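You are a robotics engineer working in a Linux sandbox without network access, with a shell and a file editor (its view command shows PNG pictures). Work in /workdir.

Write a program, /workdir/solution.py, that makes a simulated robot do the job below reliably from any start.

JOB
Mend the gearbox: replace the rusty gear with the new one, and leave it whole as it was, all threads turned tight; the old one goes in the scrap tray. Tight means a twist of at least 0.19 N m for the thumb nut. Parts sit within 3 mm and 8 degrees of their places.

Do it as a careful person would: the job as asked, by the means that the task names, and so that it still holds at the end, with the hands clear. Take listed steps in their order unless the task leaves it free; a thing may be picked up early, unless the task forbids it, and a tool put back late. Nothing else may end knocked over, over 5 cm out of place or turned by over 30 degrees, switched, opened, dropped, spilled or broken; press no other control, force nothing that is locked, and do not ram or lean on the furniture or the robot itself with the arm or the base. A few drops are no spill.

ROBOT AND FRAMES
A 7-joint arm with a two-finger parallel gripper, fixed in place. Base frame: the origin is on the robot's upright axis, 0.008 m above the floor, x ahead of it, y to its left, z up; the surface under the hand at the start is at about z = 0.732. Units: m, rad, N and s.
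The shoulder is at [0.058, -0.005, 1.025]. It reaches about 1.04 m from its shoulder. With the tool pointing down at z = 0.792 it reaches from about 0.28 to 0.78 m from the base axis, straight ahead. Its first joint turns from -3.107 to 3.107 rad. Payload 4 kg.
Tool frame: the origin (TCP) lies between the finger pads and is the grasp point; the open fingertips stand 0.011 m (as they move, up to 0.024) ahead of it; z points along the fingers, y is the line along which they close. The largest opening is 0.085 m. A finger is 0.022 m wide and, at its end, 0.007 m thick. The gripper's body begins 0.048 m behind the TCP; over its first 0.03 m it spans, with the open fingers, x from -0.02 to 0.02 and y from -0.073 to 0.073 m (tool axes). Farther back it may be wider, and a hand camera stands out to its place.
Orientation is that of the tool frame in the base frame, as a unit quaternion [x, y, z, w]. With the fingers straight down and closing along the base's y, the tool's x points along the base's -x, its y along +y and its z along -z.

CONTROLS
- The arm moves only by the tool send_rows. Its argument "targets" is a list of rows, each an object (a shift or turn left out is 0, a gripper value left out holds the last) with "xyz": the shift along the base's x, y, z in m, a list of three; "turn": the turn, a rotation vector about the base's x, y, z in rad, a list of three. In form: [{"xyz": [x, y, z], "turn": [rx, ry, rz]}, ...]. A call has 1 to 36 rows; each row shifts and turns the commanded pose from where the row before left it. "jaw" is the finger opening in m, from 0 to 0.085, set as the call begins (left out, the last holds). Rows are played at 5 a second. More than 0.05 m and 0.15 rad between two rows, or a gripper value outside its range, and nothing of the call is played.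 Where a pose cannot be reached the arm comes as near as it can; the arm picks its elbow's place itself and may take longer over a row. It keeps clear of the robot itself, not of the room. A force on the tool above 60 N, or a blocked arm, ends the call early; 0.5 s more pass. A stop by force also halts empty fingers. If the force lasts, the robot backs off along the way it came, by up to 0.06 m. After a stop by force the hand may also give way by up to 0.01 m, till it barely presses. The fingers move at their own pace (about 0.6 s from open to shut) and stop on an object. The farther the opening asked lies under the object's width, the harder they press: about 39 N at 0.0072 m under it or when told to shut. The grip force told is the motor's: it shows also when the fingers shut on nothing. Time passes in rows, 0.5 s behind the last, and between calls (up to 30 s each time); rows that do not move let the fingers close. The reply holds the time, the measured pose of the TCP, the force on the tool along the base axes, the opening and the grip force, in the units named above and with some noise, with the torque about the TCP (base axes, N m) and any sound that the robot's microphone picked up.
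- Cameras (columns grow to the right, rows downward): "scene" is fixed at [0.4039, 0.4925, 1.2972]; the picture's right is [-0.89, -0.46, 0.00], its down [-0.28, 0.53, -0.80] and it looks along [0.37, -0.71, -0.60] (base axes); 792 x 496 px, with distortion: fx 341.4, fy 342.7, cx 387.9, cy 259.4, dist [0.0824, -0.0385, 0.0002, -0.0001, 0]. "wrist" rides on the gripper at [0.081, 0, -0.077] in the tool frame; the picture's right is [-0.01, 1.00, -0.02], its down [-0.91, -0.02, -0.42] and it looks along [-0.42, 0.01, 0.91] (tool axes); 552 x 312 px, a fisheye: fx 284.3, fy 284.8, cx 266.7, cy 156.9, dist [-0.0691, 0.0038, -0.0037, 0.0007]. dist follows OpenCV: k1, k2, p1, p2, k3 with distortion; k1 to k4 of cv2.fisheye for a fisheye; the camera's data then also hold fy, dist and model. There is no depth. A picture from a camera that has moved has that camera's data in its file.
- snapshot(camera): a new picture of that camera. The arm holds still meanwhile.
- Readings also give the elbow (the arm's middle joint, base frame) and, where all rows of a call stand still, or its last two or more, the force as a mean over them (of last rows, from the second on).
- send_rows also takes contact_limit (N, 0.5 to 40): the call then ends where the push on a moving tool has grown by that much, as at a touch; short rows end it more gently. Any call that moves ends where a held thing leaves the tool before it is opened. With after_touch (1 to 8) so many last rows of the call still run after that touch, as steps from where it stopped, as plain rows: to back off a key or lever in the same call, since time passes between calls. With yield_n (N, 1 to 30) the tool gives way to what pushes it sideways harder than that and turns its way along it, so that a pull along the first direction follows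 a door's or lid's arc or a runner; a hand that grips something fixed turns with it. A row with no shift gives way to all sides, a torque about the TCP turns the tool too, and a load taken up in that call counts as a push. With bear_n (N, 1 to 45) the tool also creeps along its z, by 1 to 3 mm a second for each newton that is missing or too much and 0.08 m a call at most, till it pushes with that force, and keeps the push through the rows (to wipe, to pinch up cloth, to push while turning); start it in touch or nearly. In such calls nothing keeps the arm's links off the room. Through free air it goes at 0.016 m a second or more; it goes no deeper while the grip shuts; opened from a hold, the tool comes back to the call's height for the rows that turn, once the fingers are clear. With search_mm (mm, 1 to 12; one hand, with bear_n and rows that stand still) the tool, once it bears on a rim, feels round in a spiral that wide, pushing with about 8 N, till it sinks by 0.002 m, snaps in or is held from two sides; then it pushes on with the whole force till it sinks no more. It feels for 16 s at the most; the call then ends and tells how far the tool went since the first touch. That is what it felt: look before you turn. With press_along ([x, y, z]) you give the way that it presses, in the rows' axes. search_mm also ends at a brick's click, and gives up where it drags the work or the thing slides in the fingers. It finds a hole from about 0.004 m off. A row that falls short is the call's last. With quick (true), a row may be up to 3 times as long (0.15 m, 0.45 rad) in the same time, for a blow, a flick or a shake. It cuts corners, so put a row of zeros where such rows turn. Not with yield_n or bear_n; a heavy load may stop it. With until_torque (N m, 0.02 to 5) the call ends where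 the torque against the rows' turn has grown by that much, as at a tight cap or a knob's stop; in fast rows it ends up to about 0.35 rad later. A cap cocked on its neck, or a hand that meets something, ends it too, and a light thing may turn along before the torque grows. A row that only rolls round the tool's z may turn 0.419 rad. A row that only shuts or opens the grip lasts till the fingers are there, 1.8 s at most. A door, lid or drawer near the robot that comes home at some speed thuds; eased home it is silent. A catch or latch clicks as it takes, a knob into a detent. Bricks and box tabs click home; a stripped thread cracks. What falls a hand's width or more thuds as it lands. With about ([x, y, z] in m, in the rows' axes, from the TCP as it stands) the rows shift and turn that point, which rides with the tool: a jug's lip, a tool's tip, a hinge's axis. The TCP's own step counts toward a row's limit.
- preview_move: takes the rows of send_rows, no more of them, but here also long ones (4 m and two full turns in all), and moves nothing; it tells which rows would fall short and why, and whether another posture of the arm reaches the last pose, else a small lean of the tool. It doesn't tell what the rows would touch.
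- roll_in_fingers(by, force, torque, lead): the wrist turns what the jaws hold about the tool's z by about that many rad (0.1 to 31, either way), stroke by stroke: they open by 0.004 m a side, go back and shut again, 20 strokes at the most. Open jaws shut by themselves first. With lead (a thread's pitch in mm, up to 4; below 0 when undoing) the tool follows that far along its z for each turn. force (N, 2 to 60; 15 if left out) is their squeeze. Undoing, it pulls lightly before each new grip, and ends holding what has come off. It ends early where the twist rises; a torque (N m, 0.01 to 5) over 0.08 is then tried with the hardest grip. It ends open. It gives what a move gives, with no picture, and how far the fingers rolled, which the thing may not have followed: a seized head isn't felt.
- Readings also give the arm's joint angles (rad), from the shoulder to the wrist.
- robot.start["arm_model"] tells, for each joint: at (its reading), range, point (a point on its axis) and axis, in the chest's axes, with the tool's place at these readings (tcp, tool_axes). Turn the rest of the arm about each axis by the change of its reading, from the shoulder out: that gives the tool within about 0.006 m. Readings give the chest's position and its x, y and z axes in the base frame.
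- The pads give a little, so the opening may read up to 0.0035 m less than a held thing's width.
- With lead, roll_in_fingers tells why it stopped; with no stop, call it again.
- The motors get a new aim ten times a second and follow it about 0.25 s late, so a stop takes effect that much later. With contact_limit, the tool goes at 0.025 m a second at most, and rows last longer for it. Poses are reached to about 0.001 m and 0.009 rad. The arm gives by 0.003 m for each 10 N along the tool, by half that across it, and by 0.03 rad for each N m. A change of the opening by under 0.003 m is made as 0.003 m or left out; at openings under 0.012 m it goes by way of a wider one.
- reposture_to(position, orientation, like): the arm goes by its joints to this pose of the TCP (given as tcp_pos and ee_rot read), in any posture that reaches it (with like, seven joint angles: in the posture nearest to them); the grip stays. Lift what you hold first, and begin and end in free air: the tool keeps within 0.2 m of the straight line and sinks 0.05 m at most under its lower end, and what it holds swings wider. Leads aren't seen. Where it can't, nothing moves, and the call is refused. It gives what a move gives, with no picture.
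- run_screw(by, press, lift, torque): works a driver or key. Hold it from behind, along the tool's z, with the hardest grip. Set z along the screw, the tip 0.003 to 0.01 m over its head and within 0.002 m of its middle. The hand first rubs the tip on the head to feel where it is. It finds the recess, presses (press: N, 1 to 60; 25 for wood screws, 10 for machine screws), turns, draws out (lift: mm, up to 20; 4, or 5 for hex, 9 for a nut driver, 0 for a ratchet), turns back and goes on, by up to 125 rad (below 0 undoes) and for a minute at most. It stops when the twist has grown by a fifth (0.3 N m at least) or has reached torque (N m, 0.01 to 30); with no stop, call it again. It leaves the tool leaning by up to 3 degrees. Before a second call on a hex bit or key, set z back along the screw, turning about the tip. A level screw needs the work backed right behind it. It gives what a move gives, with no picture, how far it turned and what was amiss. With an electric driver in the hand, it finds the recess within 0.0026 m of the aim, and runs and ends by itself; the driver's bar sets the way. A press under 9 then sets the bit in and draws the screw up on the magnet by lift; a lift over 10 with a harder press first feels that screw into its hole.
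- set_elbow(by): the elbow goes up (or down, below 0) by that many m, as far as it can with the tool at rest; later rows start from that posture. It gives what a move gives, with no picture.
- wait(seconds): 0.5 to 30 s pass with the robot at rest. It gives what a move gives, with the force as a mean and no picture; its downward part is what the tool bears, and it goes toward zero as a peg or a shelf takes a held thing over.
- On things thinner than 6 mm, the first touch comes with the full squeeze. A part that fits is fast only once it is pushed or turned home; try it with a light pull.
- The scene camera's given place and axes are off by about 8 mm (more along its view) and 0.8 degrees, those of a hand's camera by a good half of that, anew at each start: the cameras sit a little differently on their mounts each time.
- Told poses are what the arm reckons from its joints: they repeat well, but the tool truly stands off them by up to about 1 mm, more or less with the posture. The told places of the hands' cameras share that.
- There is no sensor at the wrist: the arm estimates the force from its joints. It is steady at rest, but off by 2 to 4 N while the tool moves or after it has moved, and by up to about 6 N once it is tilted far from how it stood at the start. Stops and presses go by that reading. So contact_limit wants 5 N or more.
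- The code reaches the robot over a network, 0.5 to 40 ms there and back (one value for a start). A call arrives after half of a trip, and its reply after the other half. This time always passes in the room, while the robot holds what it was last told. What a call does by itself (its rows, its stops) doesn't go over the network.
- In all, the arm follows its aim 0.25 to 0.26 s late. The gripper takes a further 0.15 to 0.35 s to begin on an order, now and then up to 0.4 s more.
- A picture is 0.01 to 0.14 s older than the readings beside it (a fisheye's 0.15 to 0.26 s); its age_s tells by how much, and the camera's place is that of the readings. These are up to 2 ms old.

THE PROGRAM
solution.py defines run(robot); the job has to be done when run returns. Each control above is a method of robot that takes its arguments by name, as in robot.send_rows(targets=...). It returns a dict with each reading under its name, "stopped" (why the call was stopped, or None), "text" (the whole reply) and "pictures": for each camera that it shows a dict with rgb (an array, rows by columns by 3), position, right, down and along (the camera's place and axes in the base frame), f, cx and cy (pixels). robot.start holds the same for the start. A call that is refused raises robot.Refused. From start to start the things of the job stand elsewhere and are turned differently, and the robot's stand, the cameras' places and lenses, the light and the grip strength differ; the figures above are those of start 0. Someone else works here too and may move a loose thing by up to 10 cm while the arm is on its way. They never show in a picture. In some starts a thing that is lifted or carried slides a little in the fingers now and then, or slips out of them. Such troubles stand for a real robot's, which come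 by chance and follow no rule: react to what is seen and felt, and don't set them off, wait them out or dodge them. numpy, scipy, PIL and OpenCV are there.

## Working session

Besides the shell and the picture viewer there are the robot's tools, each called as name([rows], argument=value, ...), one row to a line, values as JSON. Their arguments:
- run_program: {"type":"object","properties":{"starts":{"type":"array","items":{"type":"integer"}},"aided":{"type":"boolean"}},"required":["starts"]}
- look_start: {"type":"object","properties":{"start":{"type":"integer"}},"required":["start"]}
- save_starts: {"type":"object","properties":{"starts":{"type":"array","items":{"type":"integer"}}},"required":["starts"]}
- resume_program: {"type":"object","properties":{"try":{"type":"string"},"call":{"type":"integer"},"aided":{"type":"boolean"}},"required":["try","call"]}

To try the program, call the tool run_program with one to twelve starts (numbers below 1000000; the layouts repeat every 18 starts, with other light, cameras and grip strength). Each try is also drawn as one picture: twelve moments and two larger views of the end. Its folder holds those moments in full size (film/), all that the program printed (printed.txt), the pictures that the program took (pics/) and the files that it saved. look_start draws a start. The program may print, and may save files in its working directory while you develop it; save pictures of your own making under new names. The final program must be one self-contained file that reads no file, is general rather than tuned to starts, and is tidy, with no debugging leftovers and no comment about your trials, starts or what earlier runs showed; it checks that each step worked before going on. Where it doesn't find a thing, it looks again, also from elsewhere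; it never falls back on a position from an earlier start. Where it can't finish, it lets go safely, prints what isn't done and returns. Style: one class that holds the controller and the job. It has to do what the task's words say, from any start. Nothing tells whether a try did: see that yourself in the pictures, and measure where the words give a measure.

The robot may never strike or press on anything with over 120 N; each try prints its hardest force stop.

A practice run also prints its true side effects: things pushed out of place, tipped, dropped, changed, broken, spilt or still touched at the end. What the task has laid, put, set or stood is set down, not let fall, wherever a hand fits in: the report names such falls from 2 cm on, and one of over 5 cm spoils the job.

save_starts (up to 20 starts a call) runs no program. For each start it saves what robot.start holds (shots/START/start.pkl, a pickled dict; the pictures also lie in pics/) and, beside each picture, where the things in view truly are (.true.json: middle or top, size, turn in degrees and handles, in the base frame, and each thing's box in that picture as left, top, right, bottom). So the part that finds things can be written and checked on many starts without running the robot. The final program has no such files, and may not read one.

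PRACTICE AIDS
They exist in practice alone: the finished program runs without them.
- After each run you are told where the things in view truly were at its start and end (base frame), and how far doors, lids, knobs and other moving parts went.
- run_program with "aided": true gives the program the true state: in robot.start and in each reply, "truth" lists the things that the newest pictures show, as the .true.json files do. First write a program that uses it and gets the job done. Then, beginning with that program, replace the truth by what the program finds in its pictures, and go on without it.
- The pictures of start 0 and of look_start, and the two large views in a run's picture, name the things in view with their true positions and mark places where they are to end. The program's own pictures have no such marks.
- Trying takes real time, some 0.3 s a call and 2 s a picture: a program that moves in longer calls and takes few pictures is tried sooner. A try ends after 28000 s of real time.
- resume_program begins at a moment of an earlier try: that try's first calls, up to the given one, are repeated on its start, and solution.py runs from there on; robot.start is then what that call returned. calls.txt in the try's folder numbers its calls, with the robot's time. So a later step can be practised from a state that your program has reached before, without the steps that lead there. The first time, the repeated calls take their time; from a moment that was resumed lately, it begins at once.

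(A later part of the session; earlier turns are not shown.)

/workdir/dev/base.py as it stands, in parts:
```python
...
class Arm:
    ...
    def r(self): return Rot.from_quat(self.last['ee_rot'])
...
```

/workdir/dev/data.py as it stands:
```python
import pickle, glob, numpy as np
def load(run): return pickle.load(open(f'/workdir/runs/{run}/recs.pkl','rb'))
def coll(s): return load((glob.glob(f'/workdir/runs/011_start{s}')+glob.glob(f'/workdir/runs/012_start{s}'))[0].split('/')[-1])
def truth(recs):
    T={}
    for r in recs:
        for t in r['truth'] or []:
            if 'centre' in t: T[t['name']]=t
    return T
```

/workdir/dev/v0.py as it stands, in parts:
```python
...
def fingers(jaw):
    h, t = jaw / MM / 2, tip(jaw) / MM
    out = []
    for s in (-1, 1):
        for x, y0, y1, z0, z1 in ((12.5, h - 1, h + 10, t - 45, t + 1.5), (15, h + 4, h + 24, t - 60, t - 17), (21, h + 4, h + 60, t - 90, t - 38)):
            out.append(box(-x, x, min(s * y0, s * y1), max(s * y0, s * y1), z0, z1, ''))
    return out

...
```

```bash
cd /workdir; cat > src/vision.py <<'E'
"""Mends the gearbox: nuts, cover and rod off, rusty gear to the scrap tray, new gear in, all back on.

Everything is found with the wrist camera, by fitting outline models of the parts to edges in its pictures.
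Poses are 4 x 4 matrices. A part's frame has z up and its origin at the part's foot. The hand's frame lies at
the TCP, with z pointing back along the fingers and the camera on its -x side.
"""
import itertools
import math
from types import SimpleNamespace as Record

import cv2
import numpy as np
from scipy.spatial.transform import Rotation

MM = 0.001
UP = np.array([0.0, 0.0, 1.0])


# ---------------------------------------------------------------------------------------------------- poses

def frame(at=(0, 0, 0), yaw=0.0, lean=0.0):
    pose = np.eye(4)
    pose[:3, :3] = Rotation.from_euler('ZY', [yaw, lean]).as_matrix()
    pose[:3, 3] = at
    return pose


def nudge(step):
    """The pose for a shift and a rotation vector, given as six numbers."""
    pose = frame(step[:3])
    pose[:3, :3] = Rotation.from_rotvec(step[3:]).as_matrix()
    return pose


def offset(start, end):
    """The six numbers that nudge one pose into another."""
    pose = np.linalg.inv(start) @ end
    return np.r_[pose[:3, 3], Rotation.from_matrix(pose[:3, :3]).as_rotvec()]


def raised(pose, by):
    return frame(by * UP) @ pose


def placed(pose, points):
    return points @ pose[:3, :3].T + pose[:3, 3]


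def yaw_of(pose):
    return math.atan2(-pose[0, 1], pose[1, 1])


def tilt_of(pose):
    return math.acos(np.clip(pose[2, 2], -1, 1))


def wrap(angle):
    return (angle + math.pi) % (2 * math.pi) - math.pi


def apart(a, b):
    """The horizontal distance between two poses."""
    return math.hypot(*(a[:2, 3] - b[:2, 3]))


# ---------------------------------------------------------------------------------------------------- models

def disc(x, y, radius, low, high, edges='t', hole=False):
    """An upright cylinder, in mm. Its top (t) and bottom (b) edges are matched to pictures where listed."""
    angles = np.linspace(0, 2 * math.pi, max(16, round(3.5 * radius)), endpoint=False)
    out = np.c_[np.cos(angles), np.sin(angles)]
    return Record(rim=([x, y] + radius * out) * MM, out=out, low=low * MM, high=high * MM, edges=edges, hole=hole,
                  covers=lambda p: np.hypot(p[..., 0] - x * MM, p[..., 1] - y * MM) < radius * MM)


def box(x0, x1, y0, y1, low, high, edges='t', hole=False):
    """An upright box, in mm."""
    corners = np.array([[x0, y0], [x1, y0], [x1, y1], [x0, y1]], float)
    rim, out = [], []
    for a, b in zip(corners, np.roll(corners, -1, axis=0)):
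        length = np.linalg.norm(b - a)
        along, margin = (b - a) / length, min(4, length / 4)
        for s in np.linspace(margin, length - margin, max(2, round(length / 3.5))):
            rim.append(a + s * along)
            out.append([along[1], -along[0]])
    middle, half = corners.mean(axis=0) * MM, np.ptp(corners, axis=0) / 2 * MM
    return Record(rim=np.array(rim) * MM, out=np.array(out), low=low * MM, high=high * MM, edges=edges, hole=hole,
                  covers=lambda p: (abs(p[..., 0] - middle[0]) < half[0]) & (abs(p[..., 1] - middle[1]) < half[1]))


def model(solids, base=None, lift=0.0, **facts):
    """A part made of solids (a hole cuts those listed before it), maybe standing at lift on a base part."""
    def fills(points):
        local = points - lift * UP
        filled = np.zeros(points.shape[:-1], bool)
        for s in solids:
            here = s.covers(local) & (local[..., 2] > s.low) & (local[..., 2] <= s.high)
            filled = filled & ~here if s.hole else filled | here
        return filled | base.fills(points) if base else filled

    rows = [base.outline] if base else []
    for s in solids:
        for edge in s.edges:
            each = np.ones(len(s.rim))
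            rows.append(np.c_[s.rim, each * (lift + (s.high if edge == 't' else s.low)), -s.out if s.hole else s.out,
                              0 * each, each * (edge == 't'), each * (s.high - s.low)])
    outline = np.vstack(rows)
    points, out, upward = outline[:, :3], outline[:, 3:6], (2 * outline[:, 6:7] - 1) * UP
    bare = (fills(points - 0.2 * MM * (out + upward)) & ~fills(points + 0.6 * MM * out - 0.2 * MM * upward)
            & ~fills(points + 0.4 * MM * (upward - out)))
    outline = outline[bare]
    return Record(fills=fills, outline=outline, points=outline[:, :3], out=outline[:, 3:6], top=outline[:, 6] > 0,
                  wall=outline[:, 7], along=np.cross(UP, outline[:, 3:6]), **{'tint': None, **facts})


def purple(lab):
    return np.clip((np.minimum(lab[..., 1], lab[..., 1] - 1.5 * lab[..., 2] - 6) - 4) / 10, 0, 1)


def red(lab):
    return np.clip((lab[..., 1] - 0.35 * abs(lab[..., 2] - 15) - 0.2 * lab[..., 0] - 8) / 10, 0, 1)


def grey(lab):
    return np.clip(1.5 - np.hypot(lab[..., 1], lab[..., 2]) / 12, 0, 1) * np.clip((60 - lab[..., 0]) / 30, 0, 1)


STUDS = ((-40, -50), (40, 50))
COVER_SOLIDS = [box(-79, 69, -40, 40, 0, 3.2, 'tb'), disc(5, 0, 16.8, 3, 16), disc(5, 0, 4.6, 16, 19),
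                disc(-57, 0, 12, 3, 8.3, ''), disc(-57, 0, 7.2, -1, 8.3, hole=True),
                *[disc(x, y, 11, 0, 3.2, 'tb') for x, y in STUDS],
                *[disc(x, y, 3.5, -1, 3.2, hole=True) for x, y in STUDS]]

# grip: where the TCP goes on the part; width: what the fingers close on; opening: how far they open for it;
# turns: the yaws to try in a search; room: the free radius that it needs on the table.
OPEN_CASE = model([box(-100, 100, -65, 65, 0, 8, 'tb'), box(-79, 69, -39.7, 39.7, 8, 42.5),
                   box(-75.2, 65.2, -36.3, 36.3, 10, 42.5, hole=True), disc(-57, 0, 5.9, 10, 58.6),
                   disc(-20, 0, 6.5, 10, 39), box(22, 108, -8, 8, 16, 27, ''),
                   *[disc(x, y, 10.5, 8, 42.3) for x, y in STUDS], *[disc(x, y, 2.5, 42, 60.7) for x, y in STUDS]])
SHUT_CASE = model(COVER_SOLIDS, OPEN_CASE, 42.5 * MM, tint=purple, face=45.7 * MM, turns=np.radians(range(0, 360, 4)))
COVER = model(COVER_SOLIDS, tint=purple, face=3.2 * MM, turns=np.radians(range(0, 360, 3)),
              grip=np.array([5, 0, 30.5]) * MM, width=33.2 * MM, opening=48 * MM, room=0.1)
NUT = model([disc(0, 0, 7, 0, 6, ''), disc(0, 0, 13, 6, 15, 'tb'), disc(0, 0, 3.2, -1, 15, hole=True)],
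            turns=[0.0], grip=np.array([0, 0, 27]) * MM, width=25.4 * MM, opening=36 * MM, room=0.055)
ROD = model([disc(0, 0, 20, 0, 8, 'tb'), box(15, 42, -4.5, 4.5, 0, 8), disc(46, 0, 8.6, 0, 8, 'tb'),
             disc(0, 0, 16, -1, 8, hole=True), disc(46, 0, 4.7, -1, 8, hole=True)],
            turns=np.radians(range(0, 360, 4)), grip=np.array([0, 0, 25]) * MM, width=39.6 * MM, opening=44 * MM,
            room=0.075)
GEAR = model([disc(0, 0, 27, 0, 7.5, ''), disc(0, 0, 24.1, 0, 8), disc(6, 0, 15, 8, 17.9),
              disc(0, 0, 6.7, -1, 17.9, hole=True)], tint=grey, face=7 * MM, turns=np.radians(range(0, 360, 15)),
             grip=np.array([6, 0, 33.5]) * MM, width=30.1 * MM, opening=38 * MM, room=0.06)
TRAY = model([box(-55, 55, -55, 55, 0, 25, 'tb'), box(-50, 50, -50, 50, 4, 25, hole=True)], tint=red, face=3 * MM,
             turns=np.radians(range(0, 90, 4)))


def fingertip(opening):
    """How far the fingertips stand ahead of the TCP."""
    return np.interp(opening / MM, [8, 26, 36, 56, 70, 85], [25, 24.4, 23.6, 20.5, 17, 11.5]) * MM


# ---------------------------------------------------------------------------------------------------- pictures

def make_view(picture, hand, opening):
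    """A wrist picture with the told poses of the camera and the hand."""
    eye = frame(picture['position'])
    eye[:3, :3] = Rotation.from_matrix(np.array([picture[k] for k in ('right', 'down', 'along')]).T).as_matrix()
    rgb = np.asarray(picture['rgb'], np.float32) / 255
    lab = cv2.cvtColor(rgb, cv2.COLOR_RGB2Lab)
    return Record(rgb=rgb, lab=lab, eye=eye, hand=hand, opening=opening, dist=np.array(picture['dist']),
                  focal=np.array([picture['f'], picture['fy']]), centre=np.array([picture['cx'], picture['cy']]))


def project(view, mount, points):
    """Fisheye pixels of points. The mount takes the camera's told pose to its true one."""
    eye = view.eye @ mount
    local = (points - eye[:3, 3]) @ eye[:3, :3]
    radial = np.maximum(np.hypot(local[..., 0], local[..., 1]), 1e-9)
    angle = np.arctan2(radial, local[..., 2])
    bent = np.where(angle < 1.3, angle * np.polyval([*view.dist[::-1], 1], angle ** 2), 10)
    return view.centre + view.focal * (bent / radial)[..., None] * local[..., :2]


def sample(image, pixels, how=cv2.INTER_LINEAR):
    pixels = pixels.astype(np.float32)
    return cv2.remap(image, pixels[..., 0], pixels[..., 1], how)


def clear_pixels(view, mount):
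    """1 where the picture shows the room, 0 at its rim and on the fingers."""
    mask = np.zeros(view.lab.shape[:2], np.float32)
    cv2.circle(mask, tuple(view.centre.round().astype(int).tolist()), 275, 1, -1)
    mask[:3] = mask[-3:] = mask[:, :3] = mask[:, -3:] = 0
    half, tip = view.opening / 2 / MM, -fingertip(view.opening) / MM
    for side in (-1, 1):
        for depth, inner, outer, low, high in ((12, -0.5, 9, -1, 38), (12, 6, 16, 12, 45), (19, 8, 55, 40, 60)):
            corners = itertools.product((-depth, depth), (side * (half + inner), side * (half + outer)),
                                        (tip + low, tip + high))
            pixels = project(view, mount, placed(view.hand, np.array(list(corners)) * MM))
            cv2.fillConvexPoly(mask, cv2.convexHull(pixels.round().astype(np.int32)), 0)
    return mask


def grain(lab, blur):
    """Edge direction at each pixel, as a vector of twice its angle that is shorter for faint edges."""
    lab = lab * np.float32([1, 1.5, 1.5])
    gx, gy = cv2.Sobel(lab, -1, 1, 0, scale=1 / 8), cv2.Sobel(lab, -1, 0, 1, scale=1 / 8)
    xx, yy, xy = (gx * gx).sum(-1), (gy * gy).sum(-1), (gx * gy).sum(-1)
    return cv2.GaussianBlur(np.dstack([xx - yy, 2 * xy]) / (xx + yy + 6)[..., None], (0, 0), blur)


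def doubled(direction):
    x, y = direction[..., 0], direction[..., 1]
    return np.stack([x * x - y * y, 2 * x * y], -1) / (x * x + y * y + 1e-30)[..., None]


def level_grid(centre, span, cell):
    steps = np.arange(-round(span / cell), round(span / cell) + 1) * cell
    return np.dstack([*np.meshgrid(steps, steps), np.zeros((len(steps),) * 2)]) + centre


def sweep(part, views, mount, centre, span, cell, turns=None, count=1):
    """The likeliest poses of an upright part with its foot on a level square about the centre."""
    size = np.linalg.norm(part.points[:, :2], axis=1).max() + 0.015
    grid, window = level_grid(centre, span + size, cell), level_grid(np.zeros(3), size, cell)
    middle, masks = len(window) // 2, [clear_pixels(view, mount) for view in views]

    def from_above(height, measure):
        total, weights = 0, 1e-9
        for view, mask in zip(views, masks):
            pixels = project(view, mount, grid + height * UP)
            ray = view.eye[:3, 3] - grid
            weight = cv2.erode(sample(mask, pixels), np.ones((3, 3))) * (ray[..., 2] / (ray ** 2).sum(-1)) ** 4
            total = total + weight[..., None] * measure(sample(view.lab, pixels))
            weights = weights + weight[..., None]
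        return (total / weights).astype(np.float32)

    heights = np.where(part.top, (part.points[:, 2] / 0.003).round(), -1)
    levels = [heights == h for h in np.unique(heights) if h >= 0]
    fields = [from_above(part.points[level, 2].mean(), lambda lab: grain(lab, 0.6)) for level in levels]
    tint = from_above(part.face, lambda lab: part.tint(lab)[..., None])[..., 0] if part.tint else None
    best, best_yaw = np.full(grid.shape[:2], -1.0), np.zeros(grid.shape[:2])
    for yaw in part.turns if turns is None else turns:
        score, turn = 0, frame(yaw=yaw)
        for level, field in zip(levels, fields):
            kernel = np.zeros((*window.shape[:2], 2), np.float32)
            x, y = (placed(turn, part.points[level])[:, :2] / cell).round().astype(int).T + middle
            np.add.at(kernel, (y, x), doubled(placed(turn, part.out[level])) / part.top.sum())
            score = score + sum(cv2.filter2D(field[..., k], -1, kernel[..., k]) for k in (0, 1))
        if part.tint:
            face = part.fills(placed(turn.T, window) + (part.face - 0.2 * MM) * UP).astype(np.float32)
            fringe = cv2.dilate(face, np.ones((3, 3)), iterations=round(0.012 / cell)) - face
            score = score + 0.5 * cv2.filter2D(tint, -1, face / face.sum() - fringe / fringe.sum())
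        best_yaw[score > best] = yaw
        best = np.maximum(best, score)
    best[abs(grid - centre).max(-1) > span] = -1
    found = []
    while len(found) < count and best.max() > 0:
        peak = np.unravel_index(best.argmax(), best.shape)
        found.append(frame(grid[peak], best_yaw[peak]))
        best[np.linalg.norm(grid - grid[peak], axis=-1) < 0.015] = -1
    return found


def visible(part, view, mount, pose, others):
    """Which points of a part's outline a picture shows as edges of their own."""
    points, eye = placed(pose, part.points), (view.eye @ mount)[:3, 3]
    out, distance = part.out @ pose[:3, :3].T, np.linalg.norm(eye - points, axis=1)
    rays = (eye - points) / distance[:, None]
    wall = (out * rays).sum(1) * part.wall / distance * view.focal[0]
    shown = np.where(part.top, (wall < 0.3) | (wall > 4), wall > 0.3)
    shown &= sample(clear_pixels(view, mount), project(view, mount, points)[None])[0] > 0.99
    steps = np.r_[0.8, np.arange(2, 12, 1.5), np.arange(12, 100, 2.5)][:, None] * MM
    sight = (points + 0.3 * MM * (out + pose[:3, 2]))[:, None] + rays[:, None] * steps
    for body, where in [(part, pose), *others]:
        shown &= ~body.fills(placed(np.linalg.inv(where), sight)).any(1)
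    return shown


def image_normals(part, view, mount, pose, shown):
    pixels = project(view, mount, placed(pose, part.points[shown]))
    along = project(view, mount, placed(pose, part.points[shown] + 0.1 * MM * part.along[shown])) - pixels
    along /= np.linalg.norm(along, axis=-1, keepdims=True) + 1e-12
    return pixels, along[:, ::-1] * [1, -1]


def match(part, view, mount, pose, shown, reach):
    """Finds, within reach pixels across each shown outline point, the edge that belongs to it."""
    pixels, normals = image_normals(part, view, mount, pose, shown)
    across = np.arange(-reach - 1.5, reach + 1.6, 0.5)
    line = pixels[:, None] + across[:, None] * normals[:, None]
    profile = sum(sample(view.lab, line + k * normals[:, None, ::-1] * [1, -1], cv2.INTER_CUBIC) for k in (-1, 0, 1))
    slope = np.linalg.norm((profile[:, 4:] - profile[:, :-4]) * [1, 1.5, 1.5], axis=-1) / 6
    before, here, after, across = slope[:, :-2], slope[:, 1:-1], slope[:, 2:], across[3:-3]
    merit = ((here >= before) & (here > after)) * np.minimum(here, 8 + 0.2 * here) * np.exp(-0.5 * (across / reach) ** 2)
    pick = np.arange(len(pixels)), merit.argmax(1)
    curve = np.minimum(before[pick] - 2 * here[pick] + after[pick], -1e-6)
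    strength = np.where(merit[pick] > 0, here[pick], 0)
    miss = np.where(strength > 0, across[pick[1]] + 0.25 * (before[pick] - after[pick]) / curve, 0)
    return Record(view=view, points=part.points[shown], pixels=pixels + miss[:, None] * normals, normals=normals,
                  weights=np.clip(strength / 6, 0, 1) / np.hypot(1, 4 * miss / reach),
                  hits=(strength > 2) & (abs(miss) < 1))


def solve(matches, anchor, spread, pose, mount, mount_spread=None):
    """One least-squares step for a pose, known to the spread about the anchor, and maybe for the mount."""
    def unpack(x):
        return anchor @ nudge(x[:6]), mount if mount_spread is None else nudge(x[6:])

    def misses(x):
        where, camera = unpack(x)
        return np.concatenate([((project(m.view, camera, placed(where, m.points)) - m.pixels) * m.normals).sum(1)
                               * m.weights for m in matches] + [x / spreads])

    x, spreads = offset(anchor, pose), np.array(spread, float)
    if mount_spread is not None:
        x, spreads = np.r_[x, offset(np.eye(4), mount)], np.r_[spreads, mount_spread]
    now = misses(x)
    slopes = np.array([misses(x + 1e-6 * unit) - now for unit in np.eye(len(x))]).T / 1e-6
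    return unpack(x - np.linalg.lstsq(slopes, now, rcond=None)[0])


def fit(part, views, mount, anchor, spread, others=(), reaches=(6, 5, 4, 3, 3, 2, 2), mount_spread=None):
    """Refines a pose on the pictures' edges. Its quality is the share of the outline that lies on edges."""
    pose, hits = anchor, np.zeros(0)
    for k, reach in enumerate(reaches):
        if k % 3 == 0:
            shown = [visible(part, view, mount, pose, others) for view in views]
        matches = [match(part, view, mount, pose, s, reach) for view, s in zip(views, shown) if s.any()]
        if not matches:
            break
        pose, mount = solve(matches, anchor, spread, pose, mount, mount_spread)
        hits = np.concatenate([m.hits for m in matches])
    return Record(pose=pose, mount=mount, quality=hits.sum() / max(len(hits), 30))


def likeliest(part, views, mount, poses, count=1):
    """Those of many poses whose outlines agree best with the pictures' edges."""
    poses, score = np.array(poses), 0
    points, ahead = (np.einsum('nij,kj->nki', poses[:, :3, :3], p) + poses[:, None, :3, 3]
                     for p in (part.points[part.top], (part.points + 0.1 * MM * part.along)[part.top]))
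    for view in views:
        field = grain(view.lab, 1.2) * clear_pixels(view, mount)[..., None]
        pixels = project(view, mount, points)
        score = score - (sample(field, pixels) * doubled(project(view, mount, ahead) - pixels)).sum((1, 2))
    return poses[np.argsort(-score)[:count]]


def spread(level, height, tilt, yaw):
    """How well a pose is known beforehand, from mm and degrees."""
    return np.r_[np.array([level, level, height]) * MM, np.radians([tilt, tilt, yaw])]


MOUNT_SPREAD = np.r_[[4 * MM] * 3, [0.005] * 3]


def calibrate(views, guess):
    """The shut case's pose and the camera's mount, from pictures taken all round the hand's axis."""
    def settle(view, yaws):
        fits = []
        for height in (-0.012, 0, 0.012):
            for start in sweep(SHUT_CASE, [view], np.eye(4), guess[:3, 3] + height * UP, 0.03, 0.002, yaws):
                fits.append(fit(SHUT_CASE, [view], np.eye(4), start, spread(10, 10, 1, 5)))
        return max(fits, key=lambda f: f.quality, default=Record(pose=guess, quality=0))

    near = yaw_of(guess) + np.radians(np.arange(-8, 9, 2))
    alone = max(([settle(view, near + flip) for view in views] for flip in (0, math.pi)),
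                key=lambda fits: sum(f.quality for f in fits))
    best = max(alone, key=lambda f: f.quality)
    pose = anchor = frame(best.pose[:3, 3], yaw_of(best.pose))
    mount, loose = np.eye(4), spread(20, 10, 0.01, 10)
    matches = [match(SHUT_CASE, view, mount, f.pose, visible(SHUT_CASE, view, mount, f.pose, ()), 2)
               for view, f in zip(views, alone) if f.quality > 0.8 * best.quality > 0]
    for _ in range(3 if matches else 0):
        pose, mount = solve(matches, anchor, loose, pose, mount, MOUNT_SPREAD)
    return fit(SHUT_CASE, views, mount, pose, loose, mount_spread=MOUNT_SPREAD)


def bare_table(views, mount, centre, span, cell):
    """A level grid about the case, and where on it the pictures show the table's own colour, unbroken."""
    grid = level_grid(centre, span, cell)
    ring = abs(np.linalg.norm(grid - centre, axis=-1) - 0.17) < 0.05
    total, weights = 0, 1e-9
    for view in views:
        pixels = project(view, mount, grid)
        seen = cv2.erode(sample(clear_pixels(view, mount), pixels), np.ones((3, 3))) > 0.99
        if (seen & ring).sum() < 0.15 * ring.sum():
            continue
        colour = np.log(sample(cv2.GaussianBlur(view.rgb, (0, 0), 2), pixels) + 0.03)
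        light = colour.mean(-1, keepdims=True)
        colour = np.dstack([(colour - light) / 0.13, light / 0.6])
        odd = np.linalg.norm(colour - np.median(colour[seen & ring], axis=0), axis=-1)
        odd += np.hypot(*np.gradient(light[..., 0])) / 0.15
        ray = view.eye[:3, 3] - grid
        weight = seen * (ray[..., 2] / (ray ** 2).sum(-1)) ** 4
        total, weights = total + weight * np.minimum(odd, 3), weights + weight
    bare = ((total / weights < 1.3) & (weights > 1e-6)).astype(np.uint8)
    labels = cv2.connectedComponents(cv2.morphologyEx(bare, cv2.MORPH_OPEN, np.ones((3, 3))), connectivity=4)[1]
    return grid, np.isin(labels, np.nonzero(np.bincount(labels[ring]) > 0.1 * ring.sum())[0]) & (labels > 0)
E
cat > dev/vt.py <<'E'
import sys,time; sys.path.insert(0,'/workdir/dev'); sys.path.insert(0,'/workdir/src')
from data import *; from vision import *
def hand_of(r):
    h=frame(r['tcp_pos']); h[:3,:3]=Rotation.from_quat(r['ee_rot']).as_matrix()@np.diag([-1,1,-1]); return h
def view(r): return make_view(r['pic'],hand_of(r),r['grip_width'])
def tpose(t): return frame([*t['centre'][:2],t['foot_top_z'][0]],math.radians(t['yaw']))
def err(a,b): o=offset(a,b); return np.r_[o[:3]*1e3,np.degrees(o[3:])].round(1).tolist()
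def draw(v,mount,items,scale=2,mask=False):
    rgb=v.rgb*(0.5+0.5*clear_pixels(v,mount)[...,None])+(1-clear_pixels(v,mount)[...,None])*[0,0.15,0] if mask else v.rgb
    im=cv2.resize((rgb*255).astype(np.uint8),None,fx=scale,fy=scale,interpolation=cv2.INTER_CUBIC)
    for part,pose,*o in items:
        s=visible(part,v,mount,pose,o[0] if o else ())
        if not s.any(): continue
        m=match(part,v,mount,pose,s,2)
        for q,h in zip(project(v,mount,placed(pose,part.points[s])),m.hits): cv2.circle(im,tuple(np.round(((q+.5)*scale-.5)*16).astype(int).tolist()),16,(0,255,255) if h else (255,0,0),-1,cv2.LINE_AA,4)
    return im
def sheet(ims,cols,f='/workdir/pics/a.png'):
    ims=list(ims)+[ims[0]*0]*(-len(ims)%cols); cv2.imwrite(f,np.vstack([np.hstack(ims[i:i+cols]) for i in range(0,len(ims),cols)])[...,::-1])
E
cat > dev/t1.py <<'E'
from vt import *
out={}; tiles=[]
for s in range(18):
    recs=coll(s); T=truth(recs); over=[view(r) for r in recs if r['tag']=='over']; cal=[view(r) for r in recs if r['tag']=='cal'][:4]; t0=time.time()
    I=np.eye(4); g=sweep(SHUT_CASE,over,I,np.array([.55,.1,.735]),.5,.004)[0]; t1=time.time()
    c=calibrate(cal,g); t2=time.time()
    a=c.pose.copy(); dz=T['gear case']['foot_top_z'][0]-a[2,3]; a[2,3]+=dz
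    M=np.linalg.inv(cal[0].eye)@raised(cal[0].eye@c.mount,dz)
    c2=fit(SHUT_CASE,cal,M,a,spread(20,.01,.01,10),mount_spread=MOUNT_SPREAD); M=c2.mount; z=a[2,3]
    print(s,'coarse',err(tpose(T['gear case']),g)[:2],err(tpose(T['gear case']),g)[5],'cal',err(tpose(T['gear case']),c.pose),round(c.quality,2),round(c2.quality,2),'t',round(t1-t0,1),round(t2-t1,1))
    for name,part,dz in(('gear',GEAR,.006),('scrap tray',TRAY,0)):
        t1=time.time(); G=sweep(part,over,M,np.array([.6,.1,z+dz]),.55,.0025 if part is GEAR else .004,count=3)
        F=[fit(part,over,M,p,spread(5,4,1,20),reaches=(3,3,2,2)) for p in G]
        print('    ',name,[(round(apart(f.pose,tpose(T[name]))*1e3),err(tpose(T[name]),f.pose)[2::3],round(f.quality,2)) for f in F],round(time.time()-t1,1))
    grid,bare=bare_table(over,M,c2.pose[:3,3],.45,.005); out[s]=(c2.pose,M)
    best=np.full(grid.shape[:2],9.); im=np.zeros(grid.shape,'f4')
    for v in over:
        uv=project(v,M,grid); d=np.linalg.norm(grid-v.eye[:3,3],axis=-1); m=(sample(clear_pixels(v,M),uv)>.99)&(d<best); im[m]=sample(v.rgb,uv)[m]; best[m]=d[m]
    im=cv2.resize((im*255).astype('u1'),None,fx=1.5,fy=1.5); b=cv2.resize(bare.astype('u1'),None,fx=1.5,fy=1.5,interpolation=0); im[cv2.morphologyEx(b,cv2.MORPH_GRADIENT,np.ones((2,2)))>0]=(0,255,255); tiles.append(im)
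sheet(tiles,6); pickle.dump(out,open('/workdir/dev/cal.pkl','wb'))
E
cd dev; time python3 t1.py 2>&1 | sed 's/np.float64//g'
```

```text
0 coarse [4.1, -0.7] -2.0 cal [0.4, -0.5, 2.2, -0.0, -0.0, -0.5] 0.82 0.82 t 9.0 7.7
     gear [(3, [-1.3, 14.7], (0.81)), (15, [-1.9, -49.9], (0.33)), (14, [-3.6, -101.4], (0.38))] 1.9
     scrap tray [(1, [0.4, 89.7], (0.8)), (17, [-0.9, 90.2], (0.54)), (15, [-0.1, 178.7], (0.51))] 0.7
1 coarse [-6.2, 1.3] -2.0 cal [0.1, 0.3, -2.1, 0.0, -0.0, -0.5] 0.82 0.82 t 8.3 7.2
     gear [(3, [-3.0, 9.0], (0.69)), (391, [-3.0, 23.7], (0.51)), (397, [-3.2, -100.7], (0.34))] 1.8
     scrap tray [(1, [-0.8, -179.7], (0.71)), (16, [0.6, 173.3], (0.39)), (13, [-1.3, 177.7], (0.39))] 0.6
2 coarse [-5.4, -1.6] 1.0 cal [-0.1, 0.6, -4.5, 0.0, 0.0, -0.1] 0.84 0.84 t 7.9 6.3
     gear [(2, [-0.6, 14.7], (0.86)), (645, [-3.9, 170.6], (0.31)), (368, [-0.9, 116.4], (0.66))] 1.6
     scrap tray [(3, [-0.8, -180.0], (0.77)), (17, [-0.5, -179.8], (0.48)), (18, [0.3, -178.7], (0.44))] 0.5
3 coarse [3.9, 7.1] -2.0 cal [1.2, 0.1, 1.7, -0.0, 0.0, -0.7] 0.81 0.81 t 7.2 6.0
     gear [(3, [-0.8, 15.6], (0.71)), (490, [-0.8, -8.6], (0.66)), (890, [2.5, 4.1], (0.77))] 1.7
     scrap tray [(2, [0.4, 89.7], (0.68)), (16, [1.0, 89.7], (0.46)), (14, [-0.3, 89.3], (0.45))] 0.5
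4 coarse [0.1, 3.2] -2.0 cal [-0.5, -0.0, 0.0, -0.0, 0.0, -0.4] 0.83 0.83 t 7.0 6.0
     gear [(2, [0.0, 8.3], (0.78)), (799, [-3.8, 174.3], (0.53)), (16, [-6.4, -149.6], (0.6))] 1.6
     scrap tray [(1, [-0.2, 179.7], (0.58)), (15, [-2.6, 179.0], (0.33)), (16, [0.0, 174.8], (0.37))] 0.5
5 coarse [5.8, 6.9] 2.0 cal [-1.0, 1.2, 1.0, 0.0, 0.0, 0.1] 0.8 0.8 t 7.1 6.1
     gear [(4, [-0.3, -2.9], (0.74)), (9, [-1.5, 104.5], (0.53)), (373, [-3.4, -44.6], (0.64))] 1.5
     scrap tray [(2, [-0.7, 179.4], (0.64)), (14, [-0.3, 179.2], (0.44)), (19, [-1.4, 176.4], (0.41))] 0.5
6 coarse [2.6, -4.2] 1.0 cal [-0.0, -0.7, -1.0, 0.0, 0.0, -0.1] 0.78 0.78 t 7.0 6.2
     gear [(3, [-2.4, -10.2], (0.52)), (672, [-3.3, -101.2], (0.52)), (676, [-3.5, -19.0], (0.26))] 1.6
     scrap tray [(2, [-0.1, 91.6], (0.43)), (17, [-1.5, 91.3], (0.37)), (15, [1.6, 178.5], (0.3))] 0.6
7 coarse [1.0, -0.0] 0.0 cal [0.3, 1.1, 4.2, 0.0, -0.0, -0.3] 0.78 0.78 t 7.9 6.7
     gear [(1, [1.7, -5.4], (0.74)), (316, [6.2, -58.7], (0.92)), (17, [3.7, -163.9], (0.41))] 1.7
     scrap tray [(2, [-0.3, -179.8], (0.64)), (16, [0.1, 179.9], (0.46)), (17, [-0.0, 168.9], (0.29))] 0.5
8 coarse [-8.0, 6.1] 1.0 cal [-0.4, 0.3, 1.2, 0.0, 0.0, -0.0] 0.81 0.81 t 7.1 6.3
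     gear [(3, [-1.1, 20.9], (0.85)), (12, [-1.1, 156.8], (0.46)), (524, [-3.4, 128.0], (0.49))] 1.6
     scrap tray [(1, [-0.0, 179.9], (0.71)), (15, [-0.1, -179.7], (0.56)), (15, [0.4, -174.7], (0.45))] 0.5
9 coarse [-3.5, -3.7] -0.0 cal [-0.3, 0.7, 4.1, 0.0, -0.0, -0.7] 0.83 0.83 t 7.3 6.3
     gear [(1, [-1.2, -3.6], (0.66)), (529, [-2.0, -54.4], (0.7)), (439, [-2.5, -105.7], (0.68))] 1.6
     scrap tray [(2, [-0.2, 89.6], (0.67)), (19, [-0.1, 90.1], (0.44)), (15, [0.9, 88.7], (0.54))] 0.6
10 coarse [1.9, 4.0] -1.0 cal [-0.4, -0.4, 1.7, -0.0, 0.0, 0.2] 0.81 0.81 t 7.4 6.6
     gear [(1, [-1.2, 13.9], (0.7)), (928, [3.0, 71.2], (0.83)), (937, [0.7, -45.1], (0.58))] 1.7
     scrap tray [(0, [0.4, 90.4], (0.63)), (17, [-0.1, 86.8], (0.36)), (16, [1.4, 83.3], (0.31))] 0.6
11 coarse [8.0, -3.2] -0.0 cal [-0.2, -1.4, 3.6, -0.0, 0.0, 0.0] 0.81 0.81 t 7.8 6.6
     gear [(3, [0.8, 0.0], (0.67)), (740, [-4.7, -138.0], (0.35)), (617, [4.8, -58.2], (0.53))] 1.7
     scrap tray [(3, [-0.2, 89.9], (0.69)), (18, [-2.8, 90.1], (0.45)), (19, [-0.7, 89.6], (0.5))] 0.6
12 coarse [-2.0, -1.0] -0.0 cal [-0.2, -0.5, -0.2, -0.0, 0.0, -0.5] 0.82 0.82 t 7.5 6.5
     gear [(2, [-0.1, -2.6], (0.6)), (395, [-2.9, -88.6], (0.67)), (735, [-3.6, -12.0], (0.31))] 1.7
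     scrap tray [(2, [-0.4, 89.7], (0.73)), (20, [-0.1, 89.0], (0.47)), (15, [-0.6, 88.7], (0.48))] 0.6
13 coarse [-2.8, 1.6] 0.0 cal [-0.2, 0.3, -0.3, -0.0, 0.0, 0.5] 0.8 0.8 t 7.5 6.5
     gear [(4, [-2.2, 6.9], (0.77)), (486, [-4.3, -46.8], (0.41)), (14, [-4.3, -144.7], (0.49))] 1.7
     scrap tray [(2, [-1.3, -179.9], (0.76)), (14, [-1.2, -179.9], (0.59)), (18, [1.0, -175.7], (0.44))] 0.6
14 coarse [1.6, 8.1] -1.0 cal [-0.0, 0.1, -5.1, 0.0, 0.0, -0.1] 0.82 0.82 t 7.5 6.3
     gear [(1, [-0.1, 12.8], (0.84)), (375, [-6.0, 134.4], (0.5)), (15, [-4.8, 153.5], (0.59))] 1.7
     scrap tray [(0, [-0.3, -179.8], (0.64)), (17, [0.2, 179.7], (0.52)), (15, [-3.2, -178.3], (0.38))] 0.6
15 coarse [1.7, 4.7] -1.0 cal [-0.6, -0.4, -1.6, -0.0, 0.0, 0.8] 0.79 0.79 t 7.7 6.9
     gear [(1, [-1.8, 5.4], (0.62)), (298, [-3.7, -32.1], (0.52)), (630, [-3.2, -1.5], (0.21))] 1.8
     scrap tray [(1, [1.3, -179.5], (0.65)), (20, [0.7, -179.8], (0.4)), (15, [2.0, 179.5], (0.58))] 0.6
16 coarse [-3.1, 0.5] -0.0 cal [0.1, 0.6, 5.1, 0.0, 0.0, -0.1] 0.8 0.81 t 8.2 6.9
     gear [(7, [6.7, -160.9], (0.64)), (995, [11.5, -22.3], (0.78)), (1018, [7.4, -139.5], (0.75))] 1.7
     scrap tray [(1, [-2.1, 90.2], (0.76)), (17, [-1.7, 92.4], (0.45)), (15, [0.9, 83.9], (0.4))] 0.6
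17 coarse [-2.7, -3.0] -0.0 cal [-1.3, -2.6, -5.3, -0.0, 0.0, 0.4] 0.28 0.31 t 7.9 7.2
     gear [(11, [-3.4, 122.3], (0.46)), (466, [-1.6, -21.2], (0.72)), (8, [-4.6, -54.3], (0.56))] 1.8
     scrap tray [(10, [7.8, -178.3], (0.56)), (20, [-4.1, 179.8], (0.46)), (22, [3.5, 175.2], (0.38))] 0.6
real	5m1.142s
user	5m7.974s
sys	0m1.346s
```

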